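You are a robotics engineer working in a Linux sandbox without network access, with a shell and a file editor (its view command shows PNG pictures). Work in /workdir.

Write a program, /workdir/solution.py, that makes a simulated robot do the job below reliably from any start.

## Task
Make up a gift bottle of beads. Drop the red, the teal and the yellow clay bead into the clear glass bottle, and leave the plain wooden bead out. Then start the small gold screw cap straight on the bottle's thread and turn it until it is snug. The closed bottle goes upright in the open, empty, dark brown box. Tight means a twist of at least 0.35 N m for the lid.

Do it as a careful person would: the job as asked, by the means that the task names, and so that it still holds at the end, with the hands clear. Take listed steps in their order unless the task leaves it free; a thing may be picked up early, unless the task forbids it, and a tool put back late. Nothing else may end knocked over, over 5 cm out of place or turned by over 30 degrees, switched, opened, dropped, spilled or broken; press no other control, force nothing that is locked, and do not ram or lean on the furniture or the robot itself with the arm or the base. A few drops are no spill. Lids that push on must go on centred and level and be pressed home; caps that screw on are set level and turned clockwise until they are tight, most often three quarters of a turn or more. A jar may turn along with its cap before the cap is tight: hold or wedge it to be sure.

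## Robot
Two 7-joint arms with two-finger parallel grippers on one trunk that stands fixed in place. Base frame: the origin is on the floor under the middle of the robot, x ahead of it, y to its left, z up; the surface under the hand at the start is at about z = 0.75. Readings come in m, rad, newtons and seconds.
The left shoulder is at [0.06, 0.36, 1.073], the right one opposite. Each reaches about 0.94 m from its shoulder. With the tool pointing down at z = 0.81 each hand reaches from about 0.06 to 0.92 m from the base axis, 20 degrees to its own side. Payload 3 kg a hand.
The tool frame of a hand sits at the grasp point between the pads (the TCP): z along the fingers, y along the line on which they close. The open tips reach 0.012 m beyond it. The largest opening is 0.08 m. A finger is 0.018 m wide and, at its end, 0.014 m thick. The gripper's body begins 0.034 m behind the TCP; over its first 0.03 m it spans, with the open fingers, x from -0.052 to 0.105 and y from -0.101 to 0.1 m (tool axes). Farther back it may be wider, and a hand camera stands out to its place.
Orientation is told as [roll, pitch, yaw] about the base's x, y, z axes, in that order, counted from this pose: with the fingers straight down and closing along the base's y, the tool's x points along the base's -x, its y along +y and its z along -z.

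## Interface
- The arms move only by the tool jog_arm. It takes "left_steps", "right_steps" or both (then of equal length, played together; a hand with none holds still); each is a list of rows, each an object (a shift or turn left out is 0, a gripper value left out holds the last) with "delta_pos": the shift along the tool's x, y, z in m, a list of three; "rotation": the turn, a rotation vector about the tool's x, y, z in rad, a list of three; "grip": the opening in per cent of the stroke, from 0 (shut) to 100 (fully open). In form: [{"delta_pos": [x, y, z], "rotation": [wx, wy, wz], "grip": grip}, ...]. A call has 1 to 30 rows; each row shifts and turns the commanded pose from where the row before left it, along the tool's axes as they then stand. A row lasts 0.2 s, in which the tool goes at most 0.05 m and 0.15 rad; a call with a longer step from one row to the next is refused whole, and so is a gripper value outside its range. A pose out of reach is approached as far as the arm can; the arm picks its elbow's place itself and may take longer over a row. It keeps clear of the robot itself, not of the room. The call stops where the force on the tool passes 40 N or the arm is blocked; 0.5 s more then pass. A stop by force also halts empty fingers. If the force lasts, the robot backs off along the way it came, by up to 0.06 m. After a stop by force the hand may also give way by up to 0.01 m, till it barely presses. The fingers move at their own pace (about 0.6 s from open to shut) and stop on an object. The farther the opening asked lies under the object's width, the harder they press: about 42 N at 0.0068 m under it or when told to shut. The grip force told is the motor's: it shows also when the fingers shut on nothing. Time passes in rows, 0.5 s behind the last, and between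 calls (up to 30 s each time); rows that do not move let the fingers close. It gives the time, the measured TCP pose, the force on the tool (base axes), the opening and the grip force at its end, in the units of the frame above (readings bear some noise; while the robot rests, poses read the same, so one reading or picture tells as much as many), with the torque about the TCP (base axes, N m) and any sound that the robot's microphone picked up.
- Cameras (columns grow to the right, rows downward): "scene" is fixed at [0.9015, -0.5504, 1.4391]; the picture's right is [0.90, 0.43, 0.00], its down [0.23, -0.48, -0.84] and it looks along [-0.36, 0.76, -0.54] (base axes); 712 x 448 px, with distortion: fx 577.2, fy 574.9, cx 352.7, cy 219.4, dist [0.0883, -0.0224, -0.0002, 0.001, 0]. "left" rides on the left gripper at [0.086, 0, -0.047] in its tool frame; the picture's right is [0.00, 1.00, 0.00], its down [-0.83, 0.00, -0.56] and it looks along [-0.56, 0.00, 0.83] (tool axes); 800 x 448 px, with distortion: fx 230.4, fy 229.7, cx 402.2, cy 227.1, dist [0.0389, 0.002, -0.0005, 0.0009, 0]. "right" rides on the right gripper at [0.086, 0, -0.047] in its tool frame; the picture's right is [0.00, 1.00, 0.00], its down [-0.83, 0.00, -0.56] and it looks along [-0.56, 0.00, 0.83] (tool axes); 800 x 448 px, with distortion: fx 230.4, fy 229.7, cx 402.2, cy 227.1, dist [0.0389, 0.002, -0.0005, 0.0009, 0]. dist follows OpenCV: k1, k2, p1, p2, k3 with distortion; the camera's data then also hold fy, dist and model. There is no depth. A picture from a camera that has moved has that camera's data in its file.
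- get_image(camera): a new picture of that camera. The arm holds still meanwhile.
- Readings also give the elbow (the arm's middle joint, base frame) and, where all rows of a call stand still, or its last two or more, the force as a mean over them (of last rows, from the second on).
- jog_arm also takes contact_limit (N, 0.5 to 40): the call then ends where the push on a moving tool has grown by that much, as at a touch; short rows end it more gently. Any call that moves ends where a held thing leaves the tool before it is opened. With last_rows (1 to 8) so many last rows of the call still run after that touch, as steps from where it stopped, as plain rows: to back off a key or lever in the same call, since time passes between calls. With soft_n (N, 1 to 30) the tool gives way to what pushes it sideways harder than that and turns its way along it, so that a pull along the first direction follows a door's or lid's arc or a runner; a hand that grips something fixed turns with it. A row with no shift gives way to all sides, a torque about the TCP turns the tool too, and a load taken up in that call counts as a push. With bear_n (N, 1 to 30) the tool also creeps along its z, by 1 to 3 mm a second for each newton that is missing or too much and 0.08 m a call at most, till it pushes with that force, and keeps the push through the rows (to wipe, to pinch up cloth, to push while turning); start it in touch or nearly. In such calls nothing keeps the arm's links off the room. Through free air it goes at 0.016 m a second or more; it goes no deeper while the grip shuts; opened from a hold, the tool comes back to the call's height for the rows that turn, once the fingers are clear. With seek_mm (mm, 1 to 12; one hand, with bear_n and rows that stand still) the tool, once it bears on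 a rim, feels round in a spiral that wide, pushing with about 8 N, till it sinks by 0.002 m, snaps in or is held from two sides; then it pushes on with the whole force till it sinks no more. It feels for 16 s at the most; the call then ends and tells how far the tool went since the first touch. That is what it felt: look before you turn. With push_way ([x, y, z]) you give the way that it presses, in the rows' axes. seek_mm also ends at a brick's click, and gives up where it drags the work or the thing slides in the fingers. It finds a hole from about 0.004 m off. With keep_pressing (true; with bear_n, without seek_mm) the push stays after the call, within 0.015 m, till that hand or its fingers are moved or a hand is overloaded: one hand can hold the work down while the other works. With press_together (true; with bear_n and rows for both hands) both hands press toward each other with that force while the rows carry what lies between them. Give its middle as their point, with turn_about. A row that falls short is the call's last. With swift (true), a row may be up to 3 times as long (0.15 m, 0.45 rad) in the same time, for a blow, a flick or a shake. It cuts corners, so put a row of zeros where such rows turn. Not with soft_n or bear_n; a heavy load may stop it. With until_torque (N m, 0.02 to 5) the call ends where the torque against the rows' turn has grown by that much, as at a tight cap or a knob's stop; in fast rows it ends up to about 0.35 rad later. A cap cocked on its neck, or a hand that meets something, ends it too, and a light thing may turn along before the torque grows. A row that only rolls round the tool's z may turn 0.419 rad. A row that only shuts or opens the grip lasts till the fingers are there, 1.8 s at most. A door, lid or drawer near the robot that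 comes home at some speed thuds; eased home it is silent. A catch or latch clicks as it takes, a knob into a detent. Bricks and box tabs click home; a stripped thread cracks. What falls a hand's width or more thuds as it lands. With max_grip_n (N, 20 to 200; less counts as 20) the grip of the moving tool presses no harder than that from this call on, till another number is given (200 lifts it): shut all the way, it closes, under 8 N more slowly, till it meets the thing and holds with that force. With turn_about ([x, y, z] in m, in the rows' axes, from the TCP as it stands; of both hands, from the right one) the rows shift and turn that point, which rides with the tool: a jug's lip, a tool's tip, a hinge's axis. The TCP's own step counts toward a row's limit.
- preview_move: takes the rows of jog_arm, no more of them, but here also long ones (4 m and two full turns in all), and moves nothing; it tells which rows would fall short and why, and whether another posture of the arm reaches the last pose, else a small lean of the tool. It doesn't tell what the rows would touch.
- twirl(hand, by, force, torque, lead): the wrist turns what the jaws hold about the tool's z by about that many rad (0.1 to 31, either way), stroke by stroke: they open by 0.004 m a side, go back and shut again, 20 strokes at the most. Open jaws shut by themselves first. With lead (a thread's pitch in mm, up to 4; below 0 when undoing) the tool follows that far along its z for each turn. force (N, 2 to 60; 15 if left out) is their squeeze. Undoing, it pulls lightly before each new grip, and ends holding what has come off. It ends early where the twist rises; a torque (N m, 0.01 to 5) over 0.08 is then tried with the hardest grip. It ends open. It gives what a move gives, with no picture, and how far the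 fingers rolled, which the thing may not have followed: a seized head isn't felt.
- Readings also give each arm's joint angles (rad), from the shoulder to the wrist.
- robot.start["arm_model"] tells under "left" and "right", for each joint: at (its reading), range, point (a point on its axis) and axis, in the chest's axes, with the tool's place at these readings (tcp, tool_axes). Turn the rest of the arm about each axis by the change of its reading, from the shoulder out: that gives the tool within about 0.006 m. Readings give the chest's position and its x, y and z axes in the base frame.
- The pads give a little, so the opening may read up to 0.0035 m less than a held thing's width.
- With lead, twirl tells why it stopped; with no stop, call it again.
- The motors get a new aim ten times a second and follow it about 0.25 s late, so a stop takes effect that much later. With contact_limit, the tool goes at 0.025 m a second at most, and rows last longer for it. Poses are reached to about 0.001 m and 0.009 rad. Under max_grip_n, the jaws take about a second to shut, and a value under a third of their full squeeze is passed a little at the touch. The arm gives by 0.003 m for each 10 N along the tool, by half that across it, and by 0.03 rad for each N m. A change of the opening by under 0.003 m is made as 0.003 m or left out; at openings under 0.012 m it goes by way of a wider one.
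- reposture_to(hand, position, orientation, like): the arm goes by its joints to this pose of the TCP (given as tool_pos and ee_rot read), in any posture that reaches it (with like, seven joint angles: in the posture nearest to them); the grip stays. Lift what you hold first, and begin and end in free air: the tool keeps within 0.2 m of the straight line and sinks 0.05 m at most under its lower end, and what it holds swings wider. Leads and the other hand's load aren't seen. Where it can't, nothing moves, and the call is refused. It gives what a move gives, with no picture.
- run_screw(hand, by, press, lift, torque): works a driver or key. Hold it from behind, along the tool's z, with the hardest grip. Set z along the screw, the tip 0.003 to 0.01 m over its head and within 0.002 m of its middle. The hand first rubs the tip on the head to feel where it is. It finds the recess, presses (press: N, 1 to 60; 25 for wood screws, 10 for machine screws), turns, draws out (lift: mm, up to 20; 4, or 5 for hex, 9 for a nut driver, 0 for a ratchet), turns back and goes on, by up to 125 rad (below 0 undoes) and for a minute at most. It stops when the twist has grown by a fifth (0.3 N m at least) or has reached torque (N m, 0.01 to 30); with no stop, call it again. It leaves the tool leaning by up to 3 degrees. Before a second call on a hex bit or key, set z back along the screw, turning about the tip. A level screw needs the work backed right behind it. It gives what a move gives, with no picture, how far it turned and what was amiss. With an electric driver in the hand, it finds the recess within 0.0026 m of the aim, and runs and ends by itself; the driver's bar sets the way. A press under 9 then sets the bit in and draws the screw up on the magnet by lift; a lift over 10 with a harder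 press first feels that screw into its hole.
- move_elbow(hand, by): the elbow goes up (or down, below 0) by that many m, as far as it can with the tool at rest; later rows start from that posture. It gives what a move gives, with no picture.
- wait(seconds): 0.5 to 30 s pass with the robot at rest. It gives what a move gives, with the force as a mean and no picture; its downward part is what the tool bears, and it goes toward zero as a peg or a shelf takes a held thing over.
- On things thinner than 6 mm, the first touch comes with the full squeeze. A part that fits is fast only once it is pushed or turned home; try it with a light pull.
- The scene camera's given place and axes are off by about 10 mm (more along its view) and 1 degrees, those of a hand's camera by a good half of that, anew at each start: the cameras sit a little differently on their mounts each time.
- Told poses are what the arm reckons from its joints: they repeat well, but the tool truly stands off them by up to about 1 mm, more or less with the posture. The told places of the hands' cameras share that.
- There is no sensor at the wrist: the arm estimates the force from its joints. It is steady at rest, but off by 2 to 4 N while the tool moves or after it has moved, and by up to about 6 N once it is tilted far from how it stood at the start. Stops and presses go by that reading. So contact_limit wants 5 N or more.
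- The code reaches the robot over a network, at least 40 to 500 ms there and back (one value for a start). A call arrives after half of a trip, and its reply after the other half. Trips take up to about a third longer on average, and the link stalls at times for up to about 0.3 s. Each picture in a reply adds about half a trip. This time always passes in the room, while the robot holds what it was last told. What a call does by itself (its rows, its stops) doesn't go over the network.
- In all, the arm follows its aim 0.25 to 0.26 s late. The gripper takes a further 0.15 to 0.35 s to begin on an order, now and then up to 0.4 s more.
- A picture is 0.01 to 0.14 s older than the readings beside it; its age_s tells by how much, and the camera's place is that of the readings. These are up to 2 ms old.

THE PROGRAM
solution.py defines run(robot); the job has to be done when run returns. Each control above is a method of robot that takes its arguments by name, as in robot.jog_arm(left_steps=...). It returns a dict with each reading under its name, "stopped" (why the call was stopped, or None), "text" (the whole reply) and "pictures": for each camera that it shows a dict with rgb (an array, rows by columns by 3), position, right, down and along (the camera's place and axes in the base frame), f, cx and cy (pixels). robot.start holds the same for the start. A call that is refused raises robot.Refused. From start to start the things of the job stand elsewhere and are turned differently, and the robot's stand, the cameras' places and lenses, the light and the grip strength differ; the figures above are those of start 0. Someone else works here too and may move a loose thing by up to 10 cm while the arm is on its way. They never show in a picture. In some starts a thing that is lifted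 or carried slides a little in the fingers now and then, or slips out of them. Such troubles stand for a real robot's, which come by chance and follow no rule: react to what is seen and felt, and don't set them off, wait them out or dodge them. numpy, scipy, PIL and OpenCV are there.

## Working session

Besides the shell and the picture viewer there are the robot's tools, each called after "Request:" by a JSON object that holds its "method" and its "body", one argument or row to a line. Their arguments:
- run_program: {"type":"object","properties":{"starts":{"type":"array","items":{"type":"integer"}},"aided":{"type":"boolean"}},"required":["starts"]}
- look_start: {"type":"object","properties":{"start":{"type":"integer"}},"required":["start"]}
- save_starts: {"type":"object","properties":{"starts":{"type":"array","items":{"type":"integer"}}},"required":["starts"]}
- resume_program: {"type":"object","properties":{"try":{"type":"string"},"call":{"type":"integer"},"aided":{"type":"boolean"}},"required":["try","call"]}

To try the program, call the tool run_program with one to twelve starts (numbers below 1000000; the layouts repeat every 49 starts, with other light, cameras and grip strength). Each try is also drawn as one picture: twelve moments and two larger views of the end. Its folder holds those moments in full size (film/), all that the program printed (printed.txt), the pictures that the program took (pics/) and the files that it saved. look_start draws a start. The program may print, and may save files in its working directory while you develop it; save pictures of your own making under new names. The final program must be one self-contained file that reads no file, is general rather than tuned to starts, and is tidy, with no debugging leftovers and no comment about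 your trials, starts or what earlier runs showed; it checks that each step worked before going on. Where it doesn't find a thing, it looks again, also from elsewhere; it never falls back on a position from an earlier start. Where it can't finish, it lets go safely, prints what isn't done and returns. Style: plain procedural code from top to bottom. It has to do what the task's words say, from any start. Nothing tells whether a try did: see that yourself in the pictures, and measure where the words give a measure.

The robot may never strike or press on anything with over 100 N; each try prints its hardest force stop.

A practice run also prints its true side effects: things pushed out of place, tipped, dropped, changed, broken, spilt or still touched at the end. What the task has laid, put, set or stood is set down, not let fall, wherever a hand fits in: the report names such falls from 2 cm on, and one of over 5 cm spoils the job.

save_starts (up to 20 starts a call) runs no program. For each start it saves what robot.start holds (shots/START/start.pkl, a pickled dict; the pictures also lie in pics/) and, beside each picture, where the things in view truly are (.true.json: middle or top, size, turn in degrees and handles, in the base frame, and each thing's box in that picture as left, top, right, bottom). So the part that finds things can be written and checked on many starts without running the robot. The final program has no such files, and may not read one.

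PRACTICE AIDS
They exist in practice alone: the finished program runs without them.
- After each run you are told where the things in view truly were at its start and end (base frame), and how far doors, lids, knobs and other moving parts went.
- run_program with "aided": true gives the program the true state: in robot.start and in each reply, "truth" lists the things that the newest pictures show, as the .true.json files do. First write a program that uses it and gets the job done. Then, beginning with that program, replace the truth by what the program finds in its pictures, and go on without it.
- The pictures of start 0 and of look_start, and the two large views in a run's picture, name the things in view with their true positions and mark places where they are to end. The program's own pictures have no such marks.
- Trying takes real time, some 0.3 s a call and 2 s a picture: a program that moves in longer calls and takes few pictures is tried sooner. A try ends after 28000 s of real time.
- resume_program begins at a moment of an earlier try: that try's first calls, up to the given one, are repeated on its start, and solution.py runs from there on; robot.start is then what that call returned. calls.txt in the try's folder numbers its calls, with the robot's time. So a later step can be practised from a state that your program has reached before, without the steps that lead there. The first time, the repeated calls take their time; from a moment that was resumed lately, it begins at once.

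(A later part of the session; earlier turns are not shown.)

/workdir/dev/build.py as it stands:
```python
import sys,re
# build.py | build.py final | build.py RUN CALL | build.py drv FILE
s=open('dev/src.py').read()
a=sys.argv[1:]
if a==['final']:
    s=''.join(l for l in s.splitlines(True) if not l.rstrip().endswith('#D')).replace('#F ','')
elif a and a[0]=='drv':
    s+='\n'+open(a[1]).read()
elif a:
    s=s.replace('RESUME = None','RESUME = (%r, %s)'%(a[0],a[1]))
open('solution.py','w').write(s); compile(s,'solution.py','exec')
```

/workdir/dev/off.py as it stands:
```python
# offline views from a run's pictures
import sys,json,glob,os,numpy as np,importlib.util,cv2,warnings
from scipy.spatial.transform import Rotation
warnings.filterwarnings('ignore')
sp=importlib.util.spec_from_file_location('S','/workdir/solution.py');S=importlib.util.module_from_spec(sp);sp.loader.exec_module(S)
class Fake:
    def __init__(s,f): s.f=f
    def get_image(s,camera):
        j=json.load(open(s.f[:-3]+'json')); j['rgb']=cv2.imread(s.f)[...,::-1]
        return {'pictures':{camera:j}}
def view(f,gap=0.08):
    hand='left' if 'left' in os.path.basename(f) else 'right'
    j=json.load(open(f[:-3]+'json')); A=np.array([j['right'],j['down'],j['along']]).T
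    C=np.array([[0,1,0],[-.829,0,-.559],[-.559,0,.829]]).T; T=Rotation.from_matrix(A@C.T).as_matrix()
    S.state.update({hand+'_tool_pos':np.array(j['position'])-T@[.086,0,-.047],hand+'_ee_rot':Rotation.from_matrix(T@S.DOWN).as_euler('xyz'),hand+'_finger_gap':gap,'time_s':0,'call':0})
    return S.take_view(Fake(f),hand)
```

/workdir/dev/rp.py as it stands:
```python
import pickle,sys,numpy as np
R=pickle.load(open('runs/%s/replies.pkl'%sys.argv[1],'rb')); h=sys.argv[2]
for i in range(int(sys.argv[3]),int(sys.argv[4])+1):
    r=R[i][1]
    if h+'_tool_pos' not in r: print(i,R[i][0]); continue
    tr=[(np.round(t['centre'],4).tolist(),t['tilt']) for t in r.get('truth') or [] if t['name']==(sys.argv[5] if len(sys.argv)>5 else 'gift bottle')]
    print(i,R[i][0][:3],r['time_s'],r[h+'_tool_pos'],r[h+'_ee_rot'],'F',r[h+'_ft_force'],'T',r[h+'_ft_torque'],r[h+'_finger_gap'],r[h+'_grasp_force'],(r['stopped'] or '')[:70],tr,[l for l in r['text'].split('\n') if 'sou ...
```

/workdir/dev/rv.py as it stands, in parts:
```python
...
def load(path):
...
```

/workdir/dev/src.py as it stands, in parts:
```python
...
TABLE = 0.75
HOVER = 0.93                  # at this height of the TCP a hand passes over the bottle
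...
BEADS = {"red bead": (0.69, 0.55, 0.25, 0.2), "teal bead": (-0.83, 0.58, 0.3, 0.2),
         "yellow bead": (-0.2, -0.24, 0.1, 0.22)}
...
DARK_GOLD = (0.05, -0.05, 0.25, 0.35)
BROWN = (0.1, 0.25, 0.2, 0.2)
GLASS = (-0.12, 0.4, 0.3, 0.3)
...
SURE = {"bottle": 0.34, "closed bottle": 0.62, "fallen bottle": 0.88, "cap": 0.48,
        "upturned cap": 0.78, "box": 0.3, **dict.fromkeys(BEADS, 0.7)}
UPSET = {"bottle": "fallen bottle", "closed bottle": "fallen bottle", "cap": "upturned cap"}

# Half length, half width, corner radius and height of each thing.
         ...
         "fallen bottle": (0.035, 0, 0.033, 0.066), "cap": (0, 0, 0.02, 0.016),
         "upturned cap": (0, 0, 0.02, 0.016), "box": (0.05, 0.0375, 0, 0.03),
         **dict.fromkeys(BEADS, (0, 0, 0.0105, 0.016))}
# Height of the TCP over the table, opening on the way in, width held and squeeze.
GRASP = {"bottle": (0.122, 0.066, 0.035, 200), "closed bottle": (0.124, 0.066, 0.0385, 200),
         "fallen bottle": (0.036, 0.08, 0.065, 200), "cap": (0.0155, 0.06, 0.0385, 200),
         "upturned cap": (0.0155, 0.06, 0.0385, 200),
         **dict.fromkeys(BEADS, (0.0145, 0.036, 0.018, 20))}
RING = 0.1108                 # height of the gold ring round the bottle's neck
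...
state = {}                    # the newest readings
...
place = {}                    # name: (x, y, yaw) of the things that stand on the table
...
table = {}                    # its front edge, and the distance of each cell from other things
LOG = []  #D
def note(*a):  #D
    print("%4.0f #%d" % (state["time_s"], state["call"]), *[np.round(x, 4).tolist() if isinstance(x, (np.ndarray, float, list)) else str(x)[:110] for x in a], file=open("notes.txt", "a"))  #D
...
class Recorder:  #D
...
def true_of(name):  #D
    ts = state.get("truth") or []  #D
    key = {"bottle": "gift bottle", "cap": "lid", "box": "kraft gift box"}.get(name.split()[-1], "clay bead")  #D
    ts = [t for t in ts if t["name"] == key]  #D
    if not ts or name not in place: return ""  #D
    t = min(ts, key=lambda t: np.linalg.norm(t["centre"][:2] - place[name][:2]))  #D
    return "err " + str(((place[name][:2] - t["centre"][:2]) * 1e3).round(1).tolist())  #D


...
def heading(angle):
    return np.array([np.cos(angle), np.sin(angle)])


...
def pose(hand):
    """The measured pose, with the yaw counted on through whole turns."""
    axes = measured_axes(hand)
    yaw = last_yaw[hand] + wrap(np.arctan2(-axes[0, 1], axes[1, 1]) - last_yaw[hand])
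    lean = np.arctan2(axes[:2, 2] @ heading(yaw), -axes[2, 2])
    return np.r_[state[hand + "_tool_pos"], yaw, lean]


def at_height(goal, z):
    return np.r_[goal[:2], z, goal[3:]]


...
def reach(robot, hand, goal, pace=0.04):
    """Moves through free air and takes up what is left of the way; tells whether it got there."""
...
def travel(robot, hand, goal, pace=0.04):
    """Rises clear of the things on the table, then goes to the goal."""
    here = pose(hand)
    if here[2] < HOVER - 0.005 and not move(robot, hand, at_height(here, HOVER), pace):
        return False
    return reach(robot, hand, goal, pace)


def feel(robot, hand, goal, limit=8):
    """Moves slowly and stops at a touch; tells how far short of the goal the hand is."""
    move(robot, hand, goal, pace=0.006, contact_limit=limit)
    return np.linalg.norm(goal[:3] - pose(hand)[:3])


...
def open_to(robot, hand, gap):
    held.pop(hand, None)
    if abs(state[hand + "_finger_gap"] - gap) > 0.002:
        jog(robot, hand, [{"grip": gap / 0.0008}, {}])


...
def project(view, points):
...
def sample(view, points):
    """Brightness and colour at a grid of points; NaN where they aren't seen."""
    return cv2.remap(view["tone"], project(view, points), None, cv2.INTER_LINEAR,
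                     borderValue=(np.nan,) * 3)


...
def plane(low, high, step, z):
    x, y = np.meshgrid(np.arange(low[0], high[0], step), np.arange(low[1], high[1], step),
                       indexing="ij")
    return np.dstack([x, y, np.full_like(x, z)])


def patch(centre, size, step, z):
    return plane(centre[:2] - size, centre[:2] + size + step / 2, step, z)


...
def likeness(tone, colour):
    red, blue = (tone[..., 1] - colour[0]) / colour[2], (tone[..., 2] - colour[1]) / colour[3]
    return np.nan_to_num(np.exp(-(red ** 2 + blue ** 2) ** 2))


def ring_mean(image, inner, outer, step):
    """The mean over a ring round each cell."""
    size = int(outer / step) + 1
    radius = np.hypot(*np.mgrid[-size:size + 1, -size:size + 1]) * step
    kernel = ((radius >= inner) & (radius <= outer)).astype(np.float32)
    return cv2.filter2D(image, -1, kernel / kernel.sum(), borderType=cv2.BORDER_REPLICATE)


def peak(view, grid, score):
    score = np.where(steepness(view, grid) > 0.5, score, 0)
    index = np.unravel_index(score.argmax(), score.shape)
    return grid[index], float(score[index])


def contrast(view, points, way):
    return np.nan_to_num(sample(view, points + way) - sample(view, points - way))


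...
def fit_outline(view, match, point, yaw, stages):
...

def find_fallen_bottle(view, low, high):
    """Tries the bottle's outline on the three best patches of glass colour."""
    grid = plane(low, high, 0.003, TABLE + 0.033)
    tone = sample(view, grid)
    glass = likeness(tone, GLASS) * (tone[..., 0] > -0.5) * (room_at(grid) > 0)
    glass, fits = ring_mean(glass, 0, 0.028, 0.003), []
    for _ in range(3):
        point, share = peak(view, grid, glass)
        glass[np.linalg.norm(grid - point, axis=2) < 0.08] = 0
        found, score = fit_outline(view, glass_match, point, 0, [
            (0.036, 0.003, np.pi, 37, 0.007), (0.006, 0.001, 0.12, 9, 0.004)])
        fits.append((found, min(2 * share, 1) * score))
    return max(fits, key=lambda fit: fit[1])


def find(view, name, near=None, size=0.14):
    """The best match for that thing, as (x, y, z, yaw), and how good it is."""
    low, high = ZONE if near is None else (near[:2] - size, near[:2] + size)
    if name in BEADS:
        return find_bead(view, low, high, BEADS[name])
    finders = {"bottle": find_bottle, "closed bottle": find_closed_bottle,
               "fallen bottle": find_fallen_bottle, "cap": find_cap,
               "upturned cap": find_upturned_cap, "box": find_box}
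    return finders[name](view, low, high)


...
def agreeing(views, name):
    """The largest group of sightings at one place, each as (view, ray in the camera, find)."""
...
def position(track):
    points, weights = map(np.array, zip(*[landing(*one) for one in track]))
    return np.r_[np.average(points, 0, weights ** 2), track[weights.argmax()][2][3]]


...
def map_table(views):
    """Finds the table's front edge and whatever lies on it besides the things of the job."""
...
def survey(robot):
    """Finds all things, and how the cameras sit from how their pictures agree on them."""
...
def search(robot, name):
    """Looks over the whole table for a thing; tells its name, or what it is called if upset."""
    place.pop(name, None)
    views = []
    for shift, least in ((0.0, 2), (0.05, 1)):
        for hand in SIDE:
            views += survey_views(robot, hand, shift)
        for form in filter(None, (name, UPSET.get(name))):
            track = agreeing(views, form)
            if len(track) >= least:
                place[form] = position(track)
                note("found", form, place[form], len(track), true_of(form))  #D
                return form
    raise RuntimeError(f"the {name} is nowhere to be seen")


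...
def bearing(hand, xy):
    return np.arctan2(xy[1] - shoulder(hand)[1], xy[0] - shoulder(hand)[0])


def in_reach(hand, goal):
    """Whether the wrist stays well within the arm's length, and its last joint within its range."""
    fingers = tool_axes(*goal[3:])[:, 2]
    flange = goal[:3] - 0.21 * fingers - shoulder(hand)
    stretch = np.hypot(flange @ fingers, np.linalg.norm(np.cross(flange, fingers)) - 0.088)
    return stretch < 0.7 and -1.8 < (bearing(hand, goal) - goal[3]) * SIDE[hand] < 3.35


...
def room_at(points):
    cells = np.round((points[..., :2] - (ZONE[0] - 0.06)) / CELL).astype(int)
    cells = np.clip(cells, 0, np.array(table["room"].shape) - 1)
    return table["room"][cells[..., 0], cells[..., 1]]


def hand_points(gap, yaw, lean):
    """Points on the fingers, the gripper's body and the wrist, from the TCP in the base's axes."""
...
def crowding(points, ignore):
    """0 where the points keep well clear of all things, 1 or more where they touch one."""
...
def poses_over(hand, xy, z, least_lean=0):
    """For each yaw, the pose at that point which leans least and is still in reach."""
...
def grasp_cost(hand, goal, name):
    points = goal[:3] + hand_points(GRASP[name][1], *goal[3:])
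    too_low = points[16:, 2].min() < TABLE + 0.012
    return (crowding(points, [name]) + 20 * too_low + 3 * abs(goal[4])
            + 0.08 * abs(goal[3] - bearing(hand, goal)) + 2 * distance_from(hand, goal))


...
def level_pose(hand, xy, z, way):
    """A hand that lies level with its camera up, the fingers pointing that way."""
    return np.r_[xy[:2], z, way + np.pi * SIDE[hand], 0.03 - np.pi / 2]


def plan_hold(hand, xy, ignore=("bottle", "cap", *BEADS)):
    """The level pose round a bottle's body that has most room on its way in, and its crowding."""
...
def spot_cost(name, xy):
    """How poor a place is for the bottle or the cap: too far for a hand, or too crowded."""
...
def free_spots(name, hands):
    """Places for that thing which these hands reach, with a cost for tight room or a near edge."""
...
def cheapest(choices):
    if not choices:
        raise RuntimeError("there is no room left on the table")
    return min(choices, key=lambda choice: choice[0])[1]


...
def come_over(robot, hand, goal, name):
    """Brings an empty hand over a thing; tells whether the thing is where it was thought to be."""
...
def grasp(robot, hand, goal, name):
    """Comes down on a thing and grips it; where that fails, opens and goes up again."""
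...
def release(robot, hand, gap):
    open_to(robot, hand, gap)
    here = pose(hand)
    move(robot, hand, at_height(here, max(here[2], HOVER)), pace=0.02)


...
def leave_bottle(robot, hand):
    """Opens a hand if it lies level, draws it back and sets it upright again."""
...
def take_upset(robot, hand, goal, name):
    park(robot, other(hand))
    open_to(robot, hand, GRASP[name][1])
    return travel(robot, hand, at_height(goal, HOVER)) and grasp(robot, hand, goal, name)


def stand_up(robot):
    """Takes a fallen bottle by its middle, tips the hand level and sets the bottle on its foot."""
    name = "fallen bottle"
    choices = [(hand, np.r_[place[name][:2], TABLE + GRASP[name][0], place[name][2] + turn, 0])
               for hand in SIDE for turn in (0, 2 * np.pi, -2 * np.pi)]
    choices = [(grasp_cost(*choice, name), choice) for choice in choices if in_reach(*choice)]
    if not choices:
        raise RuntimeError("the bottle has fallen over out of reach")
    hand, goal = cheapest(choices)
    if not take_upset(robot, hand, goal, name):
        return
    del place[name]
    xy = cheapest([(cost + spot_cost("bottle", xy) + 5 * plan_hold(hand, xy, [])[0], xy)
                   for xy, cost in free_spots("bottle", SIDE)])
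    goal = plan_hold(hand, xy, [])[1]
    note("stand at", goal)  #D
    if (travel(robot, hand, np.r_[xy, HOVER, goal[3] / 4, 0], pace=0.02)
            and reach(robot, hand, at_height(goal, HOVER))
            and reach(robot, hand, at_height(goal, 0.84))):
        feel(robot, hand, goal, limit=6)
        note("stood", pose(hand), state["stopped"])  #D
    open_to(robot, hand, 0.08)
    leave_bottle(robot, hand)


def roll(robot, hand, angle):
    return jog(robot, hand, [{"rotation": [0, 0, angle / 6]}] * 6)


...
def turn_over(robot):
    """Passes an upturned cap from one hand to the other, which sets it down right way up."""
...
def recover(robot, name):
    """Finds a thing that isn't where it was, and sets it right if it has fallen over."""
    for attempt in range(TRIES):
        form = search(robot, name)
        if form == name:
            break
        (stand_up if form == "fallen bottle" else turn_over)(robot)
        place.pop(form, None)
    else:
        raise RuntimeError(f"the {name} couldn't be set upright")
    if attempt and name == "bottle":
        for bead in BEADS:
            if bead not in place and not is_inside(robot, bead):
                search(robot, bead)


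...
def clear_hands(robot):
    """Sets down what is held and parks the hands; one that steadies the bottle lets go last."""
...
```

View /workdir/dev/v433.png

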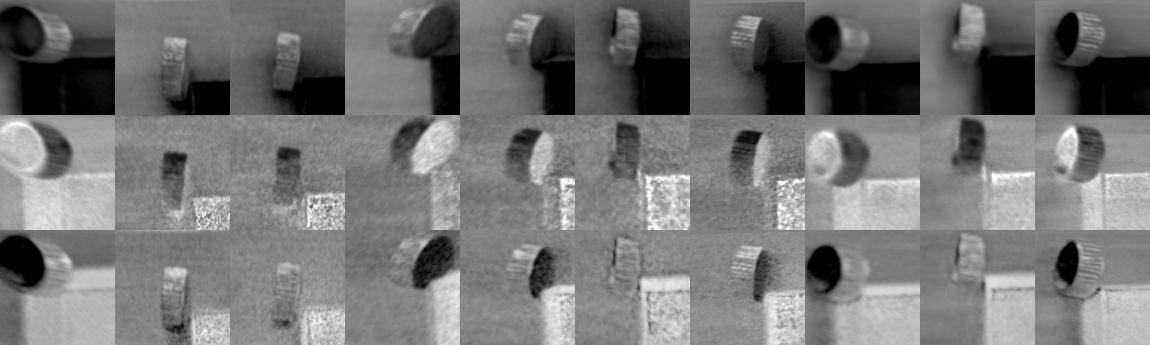

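```bash
cd /workdir; python - <<'E'
s=open('dev/src.py').read()
def rep(a,b):
    global s
    assert s.count(a)==1,(s.count(a),a)
    s=s.replace(a,b)
rep('''BROWN = (''','''PALE_GOLD = (-0.11, 0.1, 0.08, 0.22)
BROWN = (''')
rep('''        "upturned cap": 0.78, "box": 0.3, **dict.fromkeys(BEADS, 0.7)}
UPSET = {"bottle": "fallen bottle", "closed bottle": "fallen bottle", "cap": "upturned cap"}
''','''        "upturned cap": 0.78, "cap on edge": 0.6, "box": 0.3, **dict.fromkeys(BEADS, 0.7)}
UPSET = {"bottle": ["fallen bottle"], "closed bottle": ["fallen bottle"],
         "cap": ["upturned cap", "cap on edge"]}
''')
rep('''         "upturned cap": (0, 0, 0.02, 0.016), "box": (0.05, 0.0375, 0, 0.03),
         **dict.fromkeys(BEADS, (0, 0, 0.0105, 0.016))}''','''         "upturned cap": (0, 0, 0.02, 0.016), "cap on edge": (0.008, 0.02, 0, 0.04),
         "box": (0.05, 0.0375, 0, 0.03), **dict.fromkeys(BEADS, (0, 0, 0.0105, 0.016))}''')
rep('''         "upturned cap": (0.0155, 0.06, 0.0385, 200),
''','''         "upturned cap": (0.0155, 0.06, 0.0385, 200), "cap on edge": (0.022, 0.06, 0.0385, 200),
''')
a=s.index('def find_fallen_bottle'); b=s.index('def find(view, name')
s=s[:a]+'''def band_match(view, grid, yaw, width):
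    """The wall of a cap on edge, with its axis along yaw, is less red than what shows beside it."""
    axis, side = np.r_[heading(yaw), 0], np.r_[heading(yaw + np.pi / 2), 0]
    ray = view["eye"] - grid.mean((0, 1))
    band = [grid + 0.0195 * (np.sin(angle) * side + [0, 0, np.cos(angle)])
            for angle in np.arctan2(ray @ side, ray[2]) / 2 + np.linspace(-0.9, 0.9, 7)]
    steps = np.array([[contrast(view, points + 0.008 * way, width * way)[..., 1] for points in band]
                      for way in (axis, -axis)])
    return np.tanh(steps / 0.06).mean(1).min(0)


def fit_patches(view, grid, like, radius, match, stages):
    """Tries an outline on the three best patches of a colour, where no other thing was seen."""
    shares, fits = ring_mean(like * (room_at(grid) > 0), 0, radius, 0.003), []
    for _ in range(3):
        point, share = peak(view, grid, shares)
        shares[np.linalg.norm(grid - point, axis=2) < 0.08] = 0
        found, score = fit_outline(view, match, point, 0, stages)
        fits.append((found, min(2 * share, 1) * score))
    return max(fits, key=lambda fit: fit[1])


def find_fallen_bottle(view, low, high):
    grid = plane(low, high, 0.003, TABLE + 0.033)
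    tone = sample(view, grid)
    glass = likeness(tone, GLASS) * (tone[..., 0] > -0.5)
    return fit_patches(view, grid, glass, 0.028, glass_match, [
        (0.036, 0.003, np.pi, 37, 0.007), (0.006, 0.001, 0.12, 9, 0.004)])


def find_cap_on_edge(view, low, high):
    grid = plane(low, high, 0.003, TABLE + 0.0195)
    gold = likeness(sample(view, grid + [0, 0, 0.016]), PALE_GOLD)
    return fit_patches(view, grid, gold, 0.008, band_match, [
        (0.02, 0.002, np.pi / 2, 13, 0.004), (0.004, 0.0005, 0.2, 9, 0.003)])


'''+s[b:]
rep('''               "upturned cap": find_upturned_cap, "box": find_box}''','''               "upturned cap": find_upturned_cap, "cap on edge": find_cap_on_edge, "box": find_box}''')
rep('''filter(None, (name, UPSET.get(name)))''','''(name, *UPSET.get(name, []))''')
a=s.index('def stand_up'); b=s.index('def roll(robot')
s=s[:a]+'''def tip_over(robot, form):
    """Takes a thing that lies on its round side, and tips the hand to set it on a flat one."""
    name = "bottle" if form == "fallen bottle" else "cap"
    turns, shifts = ((0, 2, -2), [0]) if name == "bottle" else (range(-2, 3), (0, 0.005, -0.005))
    middle, yaw, z = place[form][:2], place[form][2], TABLE + GRASP[form][0]
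    choices = [(hand, np.r_[middle + shift * heading(yaw), z, yaw + turn * np.pi, 0])
               for hand in SIDE for turn in turns for shift in shifts]
    choices = [(grasp_cost(*choice, form), choice) for choice in choices if in_reach(*choice)]
    if not choices:
        raise RuntimeError(f"the {name} has rolled out of reach")
    hand, goal = cheapest(choices)
    if not take_upset(robot, hand, goal, form):
        return
    del place[form]
    xy = cheapest([(cost + spot_cost(name, xy) + 5 * plan_hold(hand, xy, [])[0], xy)
                   for xy, cost in free_spots(name, SIDE)])
    goal = plan_hold(hand, xy, [])[1]
    if name == "cap":                     # past its tipping point, it falls flat by itself
        goal[[2, 4]] = TABLE + 0.02, -0.7
    note("stand at", goal)  #D
    if (travel(robot, hand, np.r_[xy, HOVER, goal[3] / 4, 0], pace=0.02)
            and reach(robot, hand, at_height(goal, HOVER))
            and reach(robot, hand, at_height(goal, 0.84))):
        feel(robot, hand, goal, limit=6)
        note("stood", pose(hand), state["stopped"])  #D
    open_to(robot, hand, 0.08)
    leave_bottle(robot, hand)


'''+s[b:]
rep('''        (stand_up if form == "fallen bottle" else turn_over)(robot)
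''','''        if form == "upturned cap":
            turn_over(robot)
        else:
            tip_over(robot, form)
''')
rep('''.get(name.split()[-1], "clay bead")  #D''','''.get(name.replace(" on edge", "").split()[-1], "clay bead")  #D''')
open('dev/src.py','w').write(s)
E
python dev/build.py; cat > dev/t14.py <<'E'
import sys,time; sys.path.insert(0,'dev')
from off import *
run='runs/059_start433'
F=sorted(glob.glob(run+'/pics/*.png'))[3:]
V=[view(f) for f in F[:10]]
tr={n:S.agreeing(V,n) for n in("bottle","cap","box",*S.BEADS)}
S.place.update({n:S.position(t) for n,t in tr.items() if t}); S.map_table(V)
for f in F[:10]+F[28:53]:
    v=view(f); t=time.time(); p,s=S.find(v,'cap on edge'); print(f[-13:-4],p.round(3),'%.2f'%s,'%.1fs'%(time.time()-t))
E
python dev/t14.py
```

```text
/007_left [ 0.677 -0.162  0.77   0.674] 0.77 0.1s
/012_left [ 0.88   0.192  0.77  -0.524] 0.80 0.1s
/015_left [ 0.784 -0.068  0.77  -0.935] 0.63 0.1s
/020_left [ 0.751 -0.407  0.77   0.312] 0.47 0.1s
/025_left [ 0.692 -0.185  0.77   0.1  ] 0.80 0.1s
031_right [ 0.648 -0.018  0.77   0.785] 0.36 0.1s
034_right [ 0.854 -0.22   0.77   0.735] 0.39 0.1s
036_right [ 0.792 -0.158  0.77   0.735] 0.62 0.1s
041_right [ 0.802 -0.232  0.77   0.362] 0.26 0.1s
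045_right [ 0.851 -0.533  0.77   0.624] 0.59 0.1s
204_right [0.587 0.027 0.77  1.421] 0.98 0.1s
/211_left [ 0.596 -0.114  0.77   0.   ] 0.79 0.1s
/215_left [ 0.592 -0.117  0.77  -0.1  ] 0.85 0.1s
/219_left [ 0.597 -0.115  0.77  -0.05 ] 0.82 0.1s
/223_left [0.6   0.037 0.77  1.471] 0.78 0.1s
/229_left [0.581 0.043 0.77  1.147] 0.92 0.1s
/231_left [ 0.878  0.189  0.77  -0.212] 0.79 0.1s
/233_left [0.587 0.041 0.77  1.209] 0.90 0.1s
/237_left [0.586 0.029 0.77  1.421] 0.89 0.1s
/241_left [0.587 0.036 0.77  1.309] 0.92 0.1s
250_right [ 0.586  0.028  0.77  -1.771] 0.96 0.1s
254_right [ 0.582 -0.106  0.77  -1.147] 0.82 0.1s
256_right [0.591 0.023 0.77  1.359] 0.95 0.1s
260_right [0.579 0.03  0.77  1.359] 0.93 0.1s
262_right [0.587 0.03  0.77  1.409] 0.96 0.1s
/267_left [0.585 0.043 0.77  1.459] 0.88 0.1s
/270_left [ 0.881  0.188  0.77  -0.362] 0.82 0.1s
/273_left [0.59  0.042 0.77  1.209] 0.85 0.1s
/275_left [0.586 0.03  0.77  1.359] 0.90 0.1s
/279_left [ 0.865 -0.375  0.77  -0.785] 0.43 0.1s
284_right [0.587 0.029 0.77  1.409] 0.97 0.1s
286_right [ 0.579 -0.141  0.77  -1.571] 0.90 0.1s
290_right [0.593 0.022 0.77  1.259] 0.93 0.1s
293_right [0.58  0.028 0.77  1.459] 0.94 0.1s
297_right [ 0.854 -0.533  0.77   0.574] 0.57 0.1s
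```

```bash
cd /workdir; cat >> dev/t14.py <<'E'
print()
for f in F[:10]+F[28:53]:
    v=view(f); p,s=S.find(v,'cap on edge')
    if s<.6: continue
    axis,side=np.r_[S.heading(p[3]),0],np.r_[S.heading(p[3]+np.pi/2),0]; ray=v['eye']-p[:3]
    A=np.arctan2(ray@side,ray[2])/2+np.linspace(-.9,.9,7)
    G=np.array([[p[:3]+.0195*(np.sin(a)*side+[0,0,np.cos(a)])+o*axis for o in(-.004,0,.004)] for a in A])
    t=S.sample(v,G).reshape(-1,3)
    print(f[-13:-4],'T' if np.linalg.norm(p[:2]-[.587,.032])<.02 else '-','%.2f'%s,np.nanmedian(t,0).round(2),'like %.2f'%S.likeness(t,S.PALE_GOLD).mean())
E
python dev/t14.py | tail -n +37
```

```text
/007_left - 0.77 [ 0.01 -0.49  0.48] like 0.15
/012_left - 0.80 [-0.39 -0.69  0.6 ] like 0.06
/015_left - 0.63 [-0.06 -0.18  0.4 ] like 0.15
/025_left - 0.80 [ 0.04 -0.47  0.48] like 0.14
036_right - 0.62 [-0.07 -0.18  0.49] like 0.12
204_right T 0.98 [-0.14 -0.08  0.08] like 0.89
/211_left - 0.79 [ 0.16 -0.15  0.14] like 0.42
/215_left - 0.85 [ 0.1  -0.15  0.18] like 0.34
/219_left - 0.82 [ 0.17 -0.16  0.12] like 0.44
/223_left T 0.78 [-0.21 -0.08  0.02] like 0.64
/229_left T 0.92 [-0.04 -0.08  0.02] like 0.78
/231_left - 0.79 [-0.44 -0.67  0.6 ] like 0.11
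/233_left T 0.90 [-0.04 -0.11  0.04] like 0.79
/237_left T 0.89 [-0.12 -0.09  0.04] like 0.85
/241_left T 0.92 [-0.11 -0.13  0.09] like 0.68
250_right T 0.96 [-0.13 -0.09  0.11] like 0.80
254_right - 0.82 [-0.02 -0.1   0.35] like 0.16
256_right T 0.95 [-0.17 -0.08  0.06] like 0.90
260_right T 0.93 [ 0.11 -0.12  0.07] like 0.91
262_right T 0.96 [-0.21 -0.08  0.03] like 0.74
/267_left T 0.88 [-0.12 -0.08  0.03] like 0.83
/270_left - 0.82 [-0.49 -0.68  0.61] like 0.18
/273_left T 0.85 [-0.08 -0.09  0.02] like 0.67
/275_left T 0.90 [-0.22 -0.08  0.03] like 0.77
284_right T 0.97 [-0.11 -0.09  0.1 ] like 0.82
286_right - 0.90 [ 0.07 -0.19 -0.11] like 0.05
290_right T 0.93 [-0.26 -0.07  0.04] like 0.71
293_right T 0.94 [ 0.16 -0.12  0.06] like 0.89
```

```bash
cd /workdir; python - <<'E'
s=open('dev/src.py').read()
a="""    return np.tanh(steps / 0.06).mean(1).min(0)
"""
b="""    gold = np.mean([likeness(sample(view, points), PALE_GOLD) for points in band], 0)
    return gold * np.tanh(steps / 0.06).mean(1).min(0)
"""
assert a in s; open('dev/src.py','w').write(s.replace(a,b))
E
python dev/build.py; python dev/t14.py | sed -n 11,35p | awk '{printf "%s ", $(NF-1)}'; echo; cat > dev/t15.py <<'E'
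import sys,time; sys.path.insert(0,'dev')
from off import *
from multiprocessing import Pool
def one(run):
    S.place.clear()
    F=sorted(glob.glob(run+'/pics/*.png'))[3:13]
    V=[view(f) for f in F]
    tr={n:S.agreeing(V,n) for n in("bottle","cap","box",*S.BEADS)}
    S.place.update({n:S.position(t) for n,t in tr.items() if t}); S.map_table(V)
    r=sorted([(round(s,2),p[:2].round(2).tolist()) for p,s in [S.find(view(f),'cap on edge') for f in F]])[-2:]
    return r[-1][0],run[9:],r,S.place['cap'][:2].round(2).tolist(),S.place['bottle'][:2].round(2).tolist()
with Pool(4) as P: R=P.map(one,sorted(glob.glob('runs/05[6-9]*')))
for r in sorted(R)[-8:]: print(r[1:])
print(np.median([r[0] for r in R]))
E
timeout 560 python dev/t15.py
```

```text
0.95 0.44 0.37 0.42 0.56 0.74 0.21 0.73 0.75 0.79 0.91 0.26 0.89 0.88 0.79 0.83 0.23 0.61 0.74 0.15 0.94 0.24 0.73 0.85 0.19 
('start436', [(0.35, [0.56, 0.19]), (0.43, [0.57, 0.2])], [0.67, 0.1], [0.56, 0.13])
('start258', [(0.43, [0.55, 0.02]), (0.44, [0.85, 0.06])], [0.67, 0.0], [0.54, -0.06])
('start253', [(0.43, [0.57, -0.11]), (0.45, [0.58, -0.18])], [0.67, 0.1], [0.58, -0.15])
('start257', [(0.43, [0.58, -0.1]), (0.5, [0.58, -0.1])], [0.67, 0.01], [0.6, -0.12])
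('start380', [(0.34, [0.65, 0.03]), (0.51, [0.52, -0.08])], [0.67, 0.05], [0.54, -0.12])
('start318', [(0.5, [0.61, -0.18]), (0.52, [0.62, -0.1])], [0.72, -0.0], [0.63, -0.13])
('start378', [(0.48, [0.6, -0.15]), (0.55, [0.6, -0.03])], [0.67, 0.05], [0.62, -0.07])
('start381', [(0.56, [0.51, -0.29]), (0.83, [0.51, -0.33])], [0.67, 0.04], [0.62, -0.06])
0.35
```

```bash
cd /workdir; python - <<'E'
s=open('dev/src.py').read()
a="""    gold = likeness(sample(view, grid + [0, 0, 0.016]), PALE_GOLD)
"""
b=a+"""    gold *= grid[..., 0] > table["edge"] + 0.025
"""
assert a in s; open('dev/src.py','w').write(s.replace(a,b))
E
python dev/build.py; timeout 500 python dev/t15.py | tail -3
cat > dev/d5.py <<'E'
def lid(robot):
    ts = robot.get_image(camera="scene")["truth"] + robot.get_image(camera="left")["truth"]
    return [(np.round(t["centre"], 3).tolist(), t["tilt"]) for t in ts if t["name"] == "lid"][:1]
_agreeing = agreeing
def agreeing(views, name):
    t = _agreeing(views, name)
    if name == "cap on edge": print("   scores", [round(find(v, name)[1], 2) for v in views], len(t))
    return t
def run(robot):
    warnings.filterwarnings("ignore", "All-NaN slice")
    robot = Recorder(robot); state.update(robot.start); survey(robot)
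    try:
        for swing in (0.3, 1.2):
            goals = [g for g in poses_over("left", place["cap"], TABLE + 0.0155, 0.4) if g[4] > 0]
            goal = min(goals, key=lambda g: grasp_cost("left", g, "cap") + 5 * abs(g[4]))
            come_over(robot, "left", goal, "cap"); goal[:2] = place["cap"][:2]
            if not grasp(robot, "left", goal, "cap"): print("no grasp"); continue
            del place["cap"]
            def lp(xy):
                g = level_pose("left", xy, TABLE + 0.023, bearing("left", xy) - swing); g[4] = -0.85; return g
            xy = cheapest([(c + 5 * crowding(lp(xy)[:3] + hand_points(0.08, *lp(xy)[3:]), []), xy) for xy, c in free_spots("cap", SIDE)])
            g = lp(xy)
            travel(robot, "left", np.r_[xy, HOVER, g[3] / 4, 0]); reach(robot, "left", at_height(g, HOVER)); reach(robot, "left", at_height(g, 0.81)); feel(robot, "left", g, limit=6)
            open_to(robot, "left", 0.08); robot.wait(seconds=2); release(robot, "left", 0.08); print("stood", lid(robot), "axis", round(g[3] % np.pi, 2))
            recover(robot, "cap"); print("after", lid(robot), place["cap"].round(3))
    except RuntimeError as e: print(e)
    pickle.dump(LOG, open("log.pkl", "wb")); pickle.dump(robot.replies, open("replies.pkl", "wb"))
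    clear_hands(robot)
E
python dev/build.py drv dev/d5.py
```

```text
('start318', [(0.5, [0.61, -0.18]), (0.52, [0.62, -0.1])], [0.72, -0.0], [0.63, -0.13])
('start378', [(0.48, [0.6, -0.15]), (0.55, [0.6, -0.03])], [0.67, 0.05], [0.62, -0.07])
0.35
```

Request:
{"method": "run_program", "body": {
  "starts": [500,501,502,503],
  "aided": true
}}

```text
start 500: the program ran to its end; ended at 604 s after 319 calls; force stops 0; side effects: none; picture: runs/060_start500/film.png
truly, at the start (base frame, m): clay bead middle [0.636, -0.136, 0.758], turned -31.0 degrees; gift bottle middle [0.555, 0.047, 0.814], turned -47.0 degrees; clay bead middle [0.806, -0.162, 0.758], turned 0.0 degrees; clay bead middle [0.561, -0.373, 0.758], turned 24.0 degrees; kraft gift box inside top [0.681, 0.447, 0.752], turned 30.0 degrees; wood bead middle [0.59, -0.28, 0.758], turned 0.0 degrees; lid middle [0.67, 0.1, 0.758], turned 0.0 degrees; badge back middle [0.82, -0.11, 0.753], turned -90.0 degrees; plain card middle [0.85, -0.22, 0.75], turned -90.0 degrees; gift tag middle [0.83, -0.345, 0.751], turned -90.0 degrees; badge front middle [0.82, -0.03, 0.754], turned -90.0 degrees; badge back middle [0.88, -0.11, 0.753], turned -90.0 degrees
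truly, at the end (base frame, m): clay bead middle [0.636, -0.136, 0.758], turned -31.0 degrees; gift bottle middle [0.555, 0.047, 0.814], turned -47.0 degrees; clay bead middle [0.806, -0.162, 0.758], turned 0.0 degrees; clay bead middle [0.561, -0.373, 0.758], turned 24.0 degrees; kraft gift box inside top [0.681, 0.447, 0.752], turned 30.0 degrees; wood bead middle [0.59, -0.28, 0.758], turned 0.0 degrees; kraft gift box middle [0.681, 0.447, 0.765], turned 30.0 degrees
truly, parts that move: glue gun trigger slides from 0 (shut) to 14 (open) mm: -0 at the start, -0 to -0 on the way, -0 at the end
stood [([0.541, -0.169, 0.758], 180)] axis 2.01
after [([0.668, -0.069, 0.758], 0)] [ 0.667 -0.069  0.   ]
stood [([0.725, 0.039, 0.758], 180)] axis 1.44
after [([0.669, -0.069, 0.758], 0)] [ 0.669 -0.068  0.   ]

start 501: the program ran to its end; ended at 171 s after 120 calls; force stops 0; side effects: none; picture: runs/060_start501/film.png
truly, at the start (base frame, m): clay bead middle [0.564, 0.231, 0.758], turned 27.0 degrees; gift bottle middle [0.593, -0.064, 0.814], turned -13.0 degrees; clay bead middle [0.537, -0.15, 0.758], turned 72.0 degrees; clay bead middle [0.609, -0.388, 0.758], turned -119.0 degrees; kraft gift box inside top [0.784, 0.344, 0.752], turned -44.0 degrees; lid middle [0.67, 0.1, 0.758], turned 0.0 degrees; wooden plaque middle [0.815, 0.215, 0.756], turned -90.0 degrees; kraft gift box middle [0.784, 0.344, 0.765], turned -44.0 degrees; wood bead middle [0.59, -0.28, 0.758], turned 0.0 degrees; separated paint bottle middle [0.895, 0.25, 0.8], turned -90.0 degrees
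truly, at the end (base frame, m): clay bead middle [0.564, 0.231, 0.758], turned 27.0 degrees; gift bottle middle [0.593, -0.064, 0.814], turned -13.0 degrees; clay bead middle [0.537, -0.15, 0.758], turned 72.0 degrees; clay bead middle [0.609, -0.388, 0.758], turned -119.0 degrees; kraft gift box inside top [0.784, 0.344, 0.752], turned -44.0 degrees; wood bead middle [0.59, -0.28, 0.758], turned 0.0 degrees
stood [([0.684, 0.017, 0.758], 180)] axis 2.42
after [([0.684, 0.017, 0.758], 180)] [0.536 0.221 0.   ]
no grasp

start 502: the program ran to its end; ended at 536 s after 326 calls; force stops 0; side effects: none; picture: runs/060_start502/film.png
truly, at the start (base frame, m): clay bead middle [0.722, -0.104, 0.758], turned -142.0 degrees; gift bottle middle [0.603, -0.137, 0.814], turned -105.0 degrees; clay bead middle [0.713, -0.406, 0.758], turned 40.0 degrees; clay bead middle [0.691, -0.527, 0.758], turned 138.0 degrees; kraft gift box inside top [0.677, 0.274, 0.752], turned 128.0 degrees; lid middle [0.67, 0.0, 0.758], turned 0.0 degrees; wooden plaque middle [0.815, 0.115, 0.756], turned -90.0 degrees; kraft gift box middle [0.677, 0.274, 0.765], turned 128.0 degrees; separated paint bottle middle [0.895, 0.15, 0.8], turned -90.0 degrees; wood bead middle [0.59, -0.38, 0.758], turned 0.0 degrees; separated paint bottle middle [0.94, 0.2, 0.8], turned -90.0 degrees
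truly, at the end (base frame, m): clay bead middle [0.722, -0.104, 0.758], turned -142.0 degrees; gift bottle middle [0.603, -0.137, 0.814], turned -105.0 degrees; clay bead middle [0.713, -0.406, 0.758], turned 40.0 degrees; clay bead middle [0.691, -0.527, 0.758], turned 138.0 degrees; kraft gift box inside top [0.677, 0.274, 0.752], turned 128.0 degrees; wood bead middle [0.59, -0.38, 0.758], turned 0.0 degrees; kraft gift box middle [0.677, 0.274, 0.765], turned 128.0 degrees
truly, parts that move: paint shaker power switch turns from -7 (shut) to 7 (open) degrees: -7 at the start, -7 to -7 on the way, -7 at the end
stood [([0.658, 0.044, 0.758], 180)] axis 2.33
after [([0.667, 0.018, 0.758], 0)] [0.666 0.018 0.   ]
stood [([0.665, -0.008, 0.758], 180)] axis 1.36
after [([0.668, 0.018, 0.758], 0)] [0.667 0.018 0.   ]

start 503: the program ran to its end; ended at 477 s after 307 calls; force stops 0; side effects: none; picture: runs/060_start503/film.png
truly, at the start (base frame, m): clay bead middle [0.553, 0.089, 0.758], turned 112.0 degrees; gift bottle middle [0.547, -0.059, 0.814], turned 138.0 degrees; clay bead middle [0.658, -0.22, 0.758], turned -170.0 degrees; clay bead middle [0.584, -0.196, 0.758], turned -95.0 degrees; kraft gift box inside top [0.584, 0.307, 0.752], turned 84.0 degrees; wood bead middle [0.59, -0.38, 0.758], turned 0.0 degrees; badge back middle [0.82, -0.21, 0.753], turned -90.0 degrees; separated paint bottle middle [0.895, 0.15, 0.8], turned -90.0 degrees; plain card middle [0.85, -0.32, 0.75], turned -90.0 degrees; kraft gift box middle [0.584, 0.307, 0.765], turned 84.0 degrees; badge front middle [0.82, -0.13, 0.754], turned -90.0 degrees; wooden plaque middle [0.815, 0.115, 0.756], turned -90.0 degrees; lid middle [0.67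, 0.0, 0.758], turned 0.0 degrees; gift tag middle [0.83, -0.445, 0.751], turned -90.0 degrees; badge back middle [0.88, -0.21, 0.753], turned -90.0 degrees
truly, at the end (base frame, m): clay bead middle [0.553, 0.089, 0.758], turned 112.0 degrees; gift bottle middle [0.547, -0.059, 0.814], turned 138.0 degrees; clay bead middle [0.658, -0.22, 0.758], turned -170.0 degrees; clay bead middle [0.584, -0.196, 0.758], turned -95.0 degrees; kraft gift box inside top [0.584, 0.307, 0.752], turned 84.0 degrees; wood bead middle [0.59, -0.38, 0.758], turned 0.0 degrees; kraft gift box middle [0.584, 0.307, 0.765], turned 84.0 degrees
truly, parts that move: paint shaker power switch turns from -7 (shut) to 7 (open) degrees: -7 at the start, -7 to -7 on the way, -7 at the end
stood [([0.653, 0.078, 0.758], 180)] axis 2.37
after [([0.667, 0.048, 0.758], 0)] [0.666 0.05  0.   ]
stood [([0.706, 0.018, 0.758], 180)] axis 1.43
after [([0.668, 0.05, 0.758], 0)] [0.666 0.051 0.   ]
```

```bash
cd /workdir; grep -E "found|MISS|see cap|FAILED" runs/060_start501/notes.txt | cut -c1-120; python dev/build.py; cat > dev/t16.py <<'E'
import sys,time,pickle; sys.path.insert(0,'dev')
from off import *
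for run in sys.argv[1:]:
    S.place.clear()
    F=[f for f in sorted(glob.glob(run+'/pics/*.png'))[3:] if 'scene' not in f]
    V=[view(f) for f in F[:10]]
    tr={n:S.agreeing(V,n) for n in("bottle","cap","box",*S.BEADS)}
    S.place.update({n:S.position(t) for n,t in tr.items() if t}); S.map_table(V)
    first=[i for i,f in enumerate(F) if i>9 and np.linalg.norm(np.array(json.load(open(f[:-3]+'json'))['position'])-[.474,.32,1.107])<.025]
    for i in first:
        V=[view(f) for f in F[i:i+10]]; out=[]
        for form in("cap","upturned cap","cap on edge"):
            t=S.agreeing(V,form); out.append((form[:6],len(t),S.position(t)[:2].round(2).tolist() if t else None,[round(S.find(v,form)[1],2) for v,_,_ in t][:4]))
        print(run[9:],F[i][-13:-9],[o for o in out if o[1]])
E
python dev/t16.py runs/060_start50[0-3] runs/056_start260 runs/059_start433; python - <<'E'
import sys; sys.path.insert(0,'dev')
from off import *
F=[f for f in sorted(glob.glob('runs/060_start501/pics/*.png'))[3:] if 'scene' not in f]
T=[]
for f in F[12:17]+F[-2:]:
    v=view(f); G=S.patch(np.array([.545,.225]),.05,.0007,.76); T.append(cv2.remap(cv2.imread(f),S.project(v,G),None,1))
cv2.imwrite('dev/v433.png',np.hstack(T))
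E
```

```text
  69 #48 see cap [0.6707, 0.1007, 0.0] s 0.70 d 0.8 err [0.7, 0.7]
 139 #100 found cap [0.5356, 0.2208, 0.0] 2 err [-148.4, 203.8]
 149 #108 MISS cap 0.37
 151 #110 see cap [0.5326, 0.2178, 0.0] s 0.40 d 4.2 err [-151.4, 200.8]
 161 #113 GRASP FAILED cap [0.5307, 0.2184, 0.7683, 0.0045, 0.396] None
start500 /071 [('upturn', 5, [0.54, -0.16], [0.98, 0.97, 0.81, 0.81])]
start500 /162 [('cap', 9, [0.67, -0.06], [np.float64(0.8), np.float64(0.78), np.float64(0.69), np.float64(0.84)])]
start500 /227 [('upturn', 7, [0.72, 0.05], [0.97, 0.88, 0.8, 0.99])]
start500 /316 [('cap', 9, [0.67, -0.06], [np.float64(0.76), np.float64(0.8), np.float64(0.7), np.float64(0.86)])]
start501 /082 [('upturn', 6, [0.69, 0.01], [0.93, 0.93, 0.82, 0.87])]
start502 /075 [('upturn', 4, [0.65, 0.04], [0.93, 0.85, 0.95, 0.82]), ('cap on', 1, [0.58, -0.13], [0.63])]
start502 /171 [('cap', 8, [0.66, 0.02], [np.float64(0.71), np.float64(0.69), np.float64(0.65), np.float64(0.81)])]
start502 /238 [('upturn', 5, [0.67, -0.01], [0.93, 0.81, 0.96, 0.8])]
start502 /323 [('cap', 8, [0.66, 0.02], [np.float64(0.69), np.float64(0.7), np.float64(0.64), np.float64(0.77)]), ('cap on', 1, [0.58, -0.14], [0.61])]
start503 /069 [('upturn', 8, [0.65, 0.08], [0.98, 0.8, 0.88, 0.83])]
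start503 /166 [('cap', 9, [0.66, 0.05], [np.float64(0.73), np.float64(0.83), np.float64(0.77), np.float64(0.71)])]
start503 /229 [('upturn', 8, [0.7, 0.02], [0.99, 0.94, 0.95, 0.94])]
start503 /306 [('cap', 9, [0.66, 0.05], [np.float64(0.7), np.float64(0.85), np.float64(0.77), np.float64(0.73)])]
start260 /278 [('cap', 8, [0.87, 0.11], [np.float64(0.84), np.float64(0.85), np.float64(0.8), np.float64(0.81)])]
start433 /229 [('upturn', 1, [0.59, 0.02], [0.82]), ('cap on', 8, [0.59, 0.03], [0.74, 0.73, 0.75, 0.79])]
start433 /313 [('cap on', 7, [0.59, 0.03], [0.62, 0.68, 0.73, 0.96])]
```

View /workdir/dev/v433.png

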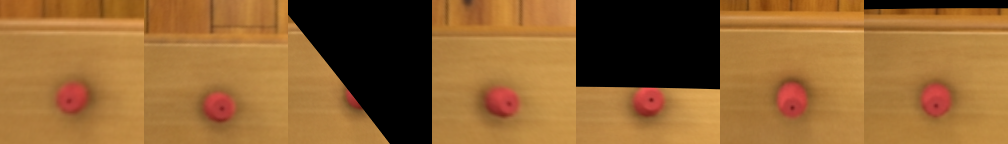

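```bash
cd /workdir; python - <<'E'
s=open('dev/src.py').read()
a=s.index("        for form in (name, *UPSET.get(name, [])):"); b=s.index('    raise RuntimeError(f"the {name} is nowhere')
s=s[:a]+'''        tracks = {form: agreeing(views, form) for form in (name, *UPSET.get(name, []))}
        form = max(tracks, key=lambda form: len(tracks[form]))
        if len(tracks[form]) >= least:
            place[form] = position(tracks[form])
            note("found", form, place[form], [len(t) for t in tracks.values()], true_of(form))  #D
            return form
'''+s[b:]
open('dev/src.py','w').write(s)
E
python dev/build.py; cat > dev/t17.py <<'E'
import sys,time; sys.path.insert(0,'dev')
from off import *
from multiprocessing import Pool
from collections import Counter
def one(run):
    S.place.clear()
    F=sorted(glob.glob(run+'/pics/*.png'))[3:13]
    V=[view(f) for f in F]
    tr={n:S.agreeing(V,n) for n in("bottle","cap","box",*S.BEADS)}
    S.place.update({n:S.position(t) for n,t in tr.items() if t}); S.map_table(V)
    V=[view(f) for f in F]
    return [len(S.agreeing(V,n)) for n in("bottle","fallen bottle","cap","upturned cap","cap on edge")]
with Pool(4) as P: R=np.array(P.map(one,sorted(glob.glob('runs/05[6-9]*'))))
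for k,n in enumerate(("bottle","fallen bottle","cap","upturned cap","cap on edge")): print(n,sorted(Counter(R[:,k].tolist()).items()))
print('least margins',(R[:,0]-R[:,1]).min(),(R[:,2]-R[:,3:].max(1)).min())
E
timeout 570 python dev/t17.py
sed -i 's/g\[4\] = -0.85; return g/g[4] = LEAN[swing]; return g/; s/^def lid(robot):/LEAN = {0.3: -0.72, 1.2: -0.72}\ndef lid(robot):/' dev/d5.py; grep -E "grasp cap" runs/060_start50[03]/notes.txt | cut -c1-130 | head -4; python dev/rp.py 060_start503 left 52 62 lid | cut -c1-200
```

```text
runs/060_start500/notes.txt:  87 #43 grasp cap left [0.6693, 0.099, 0.7675, -1.9735, 0.4] gap 0.0385 F 45.1
runs/060_start500/notes.txt: 348 #179 grasp cap left [0.6675, -0.0682, 0.7675, 0.5629, 0.4] gap 0.0389 F 45.0
runs/060_start503/notes.txt:  65 #40 grasp cap left [0.6691, -0.0004, 0.7675, -2.1038, 0.4] gap 0.0385 F 39.2
runs/060_start503/notes.txt: 287 #181 grasp cap left [0.6668, 0.048, 0.7675, -1.4555, 0.4] gap 0.0382 F 39.7
52 jog 87.5 [0.6674, 0.0492, 0.9296] [0.0, 0.852, 2.374] F [-0.1, -0.4, -0.8] T [-0.02, 0.08, -0.09] 0.0796 0.0  [([0.653, 0.078, 0.758], 180)] []
53 get_image
54 get_image
55 jog 92.0 [0.5613, 0.3202, 1.0617] [0.005, 0.0, -0.005] F [0.2, 1.6, 2.1] T [-0.23, -0.04, -0.1] 0.0796 0.0  [([0.653, 0.078, 0.758], 180)] []
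56 jog 92.8 [0.56, 0.32, 1.0598] [-0.002, 0.0, 0.001] F [-0.1, 0.2, 1.5] T [-0.07, 0.09, 0.02] 0.0796 0.0  [([0.653, 0.078, 0.758], 180)] []
57 get_image
58 jog 94.8 [0.5996, 0.2193, 0.9804] [0.005, 0.0, 0.902] F [-0.9, 1.4, 1.2] T [-0.16, 0.09, 0.07] 0.0796 0.0  [([0.653, 0.078, 0.758], 180)] []
59 jog 95.7 [0.6006, 0.2205, 0.9794] [-0.007, 0.002, 0.899] F [-0.7, 2.0, 0.1] T [-0.22, 0.02, 0.04] 0.0796 0.1  [([0.653, 0.078, 0.758], 180)] []
60 jog 96.5 [0.5997, 0.2194, 0.9802] [0.005, 0.0, 0.899] F [0.3, 3.2, -1.3] T [-0.36, 0.22, -0.05] 0.0796 0.1  [([0.653, 0.078, 0.758], 180)] []
61 get_image
62 jog 99.9 [0.6199, 0.1006, 0.9803] [0.002, -0.002, -0.904] F [-0.3, 0.2, 1.0] T [0.0, 0.11, 0.04] 0.0796 0.0  [([0.653, 0.078, 0.758], 180)] []
```

```bash
cd /workdir; cp solution.py dev/sol_off.py; sed -i "s#'/workdir/solution.py'#os.environ.get('SOL','/workdir/solution.py')#" dev/off.py; sed -i 's/^def one(run):/cv2.setNumThreads(1)\ndef one(run):/' dev/t17.py; (SOL=/workdir/dev/sol_off.py OMP_NUM_THREADS=1 OPENBLAS_NUM_THREADS=1 nohup python dev/t17.py > dev/t17.out 2>&1 &) ; nproc
sed -i 's/LEAN = {0.3: -0.72, 1.2: -0.72}/LEAN = {0.3: -1.17, 1.2: -1.17}/; s/TABLE + 0.023, bearing/TABLE + 0.038, bearing/; s/goal\[:2\] = place\["cap"\]\[:2\]$/goal[:2] = place["cap"][:2] - 0.006 * heading(goal[3])/' dev/d5.py; python dev/build.py drv dev/d5.py
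```

```text
2
```

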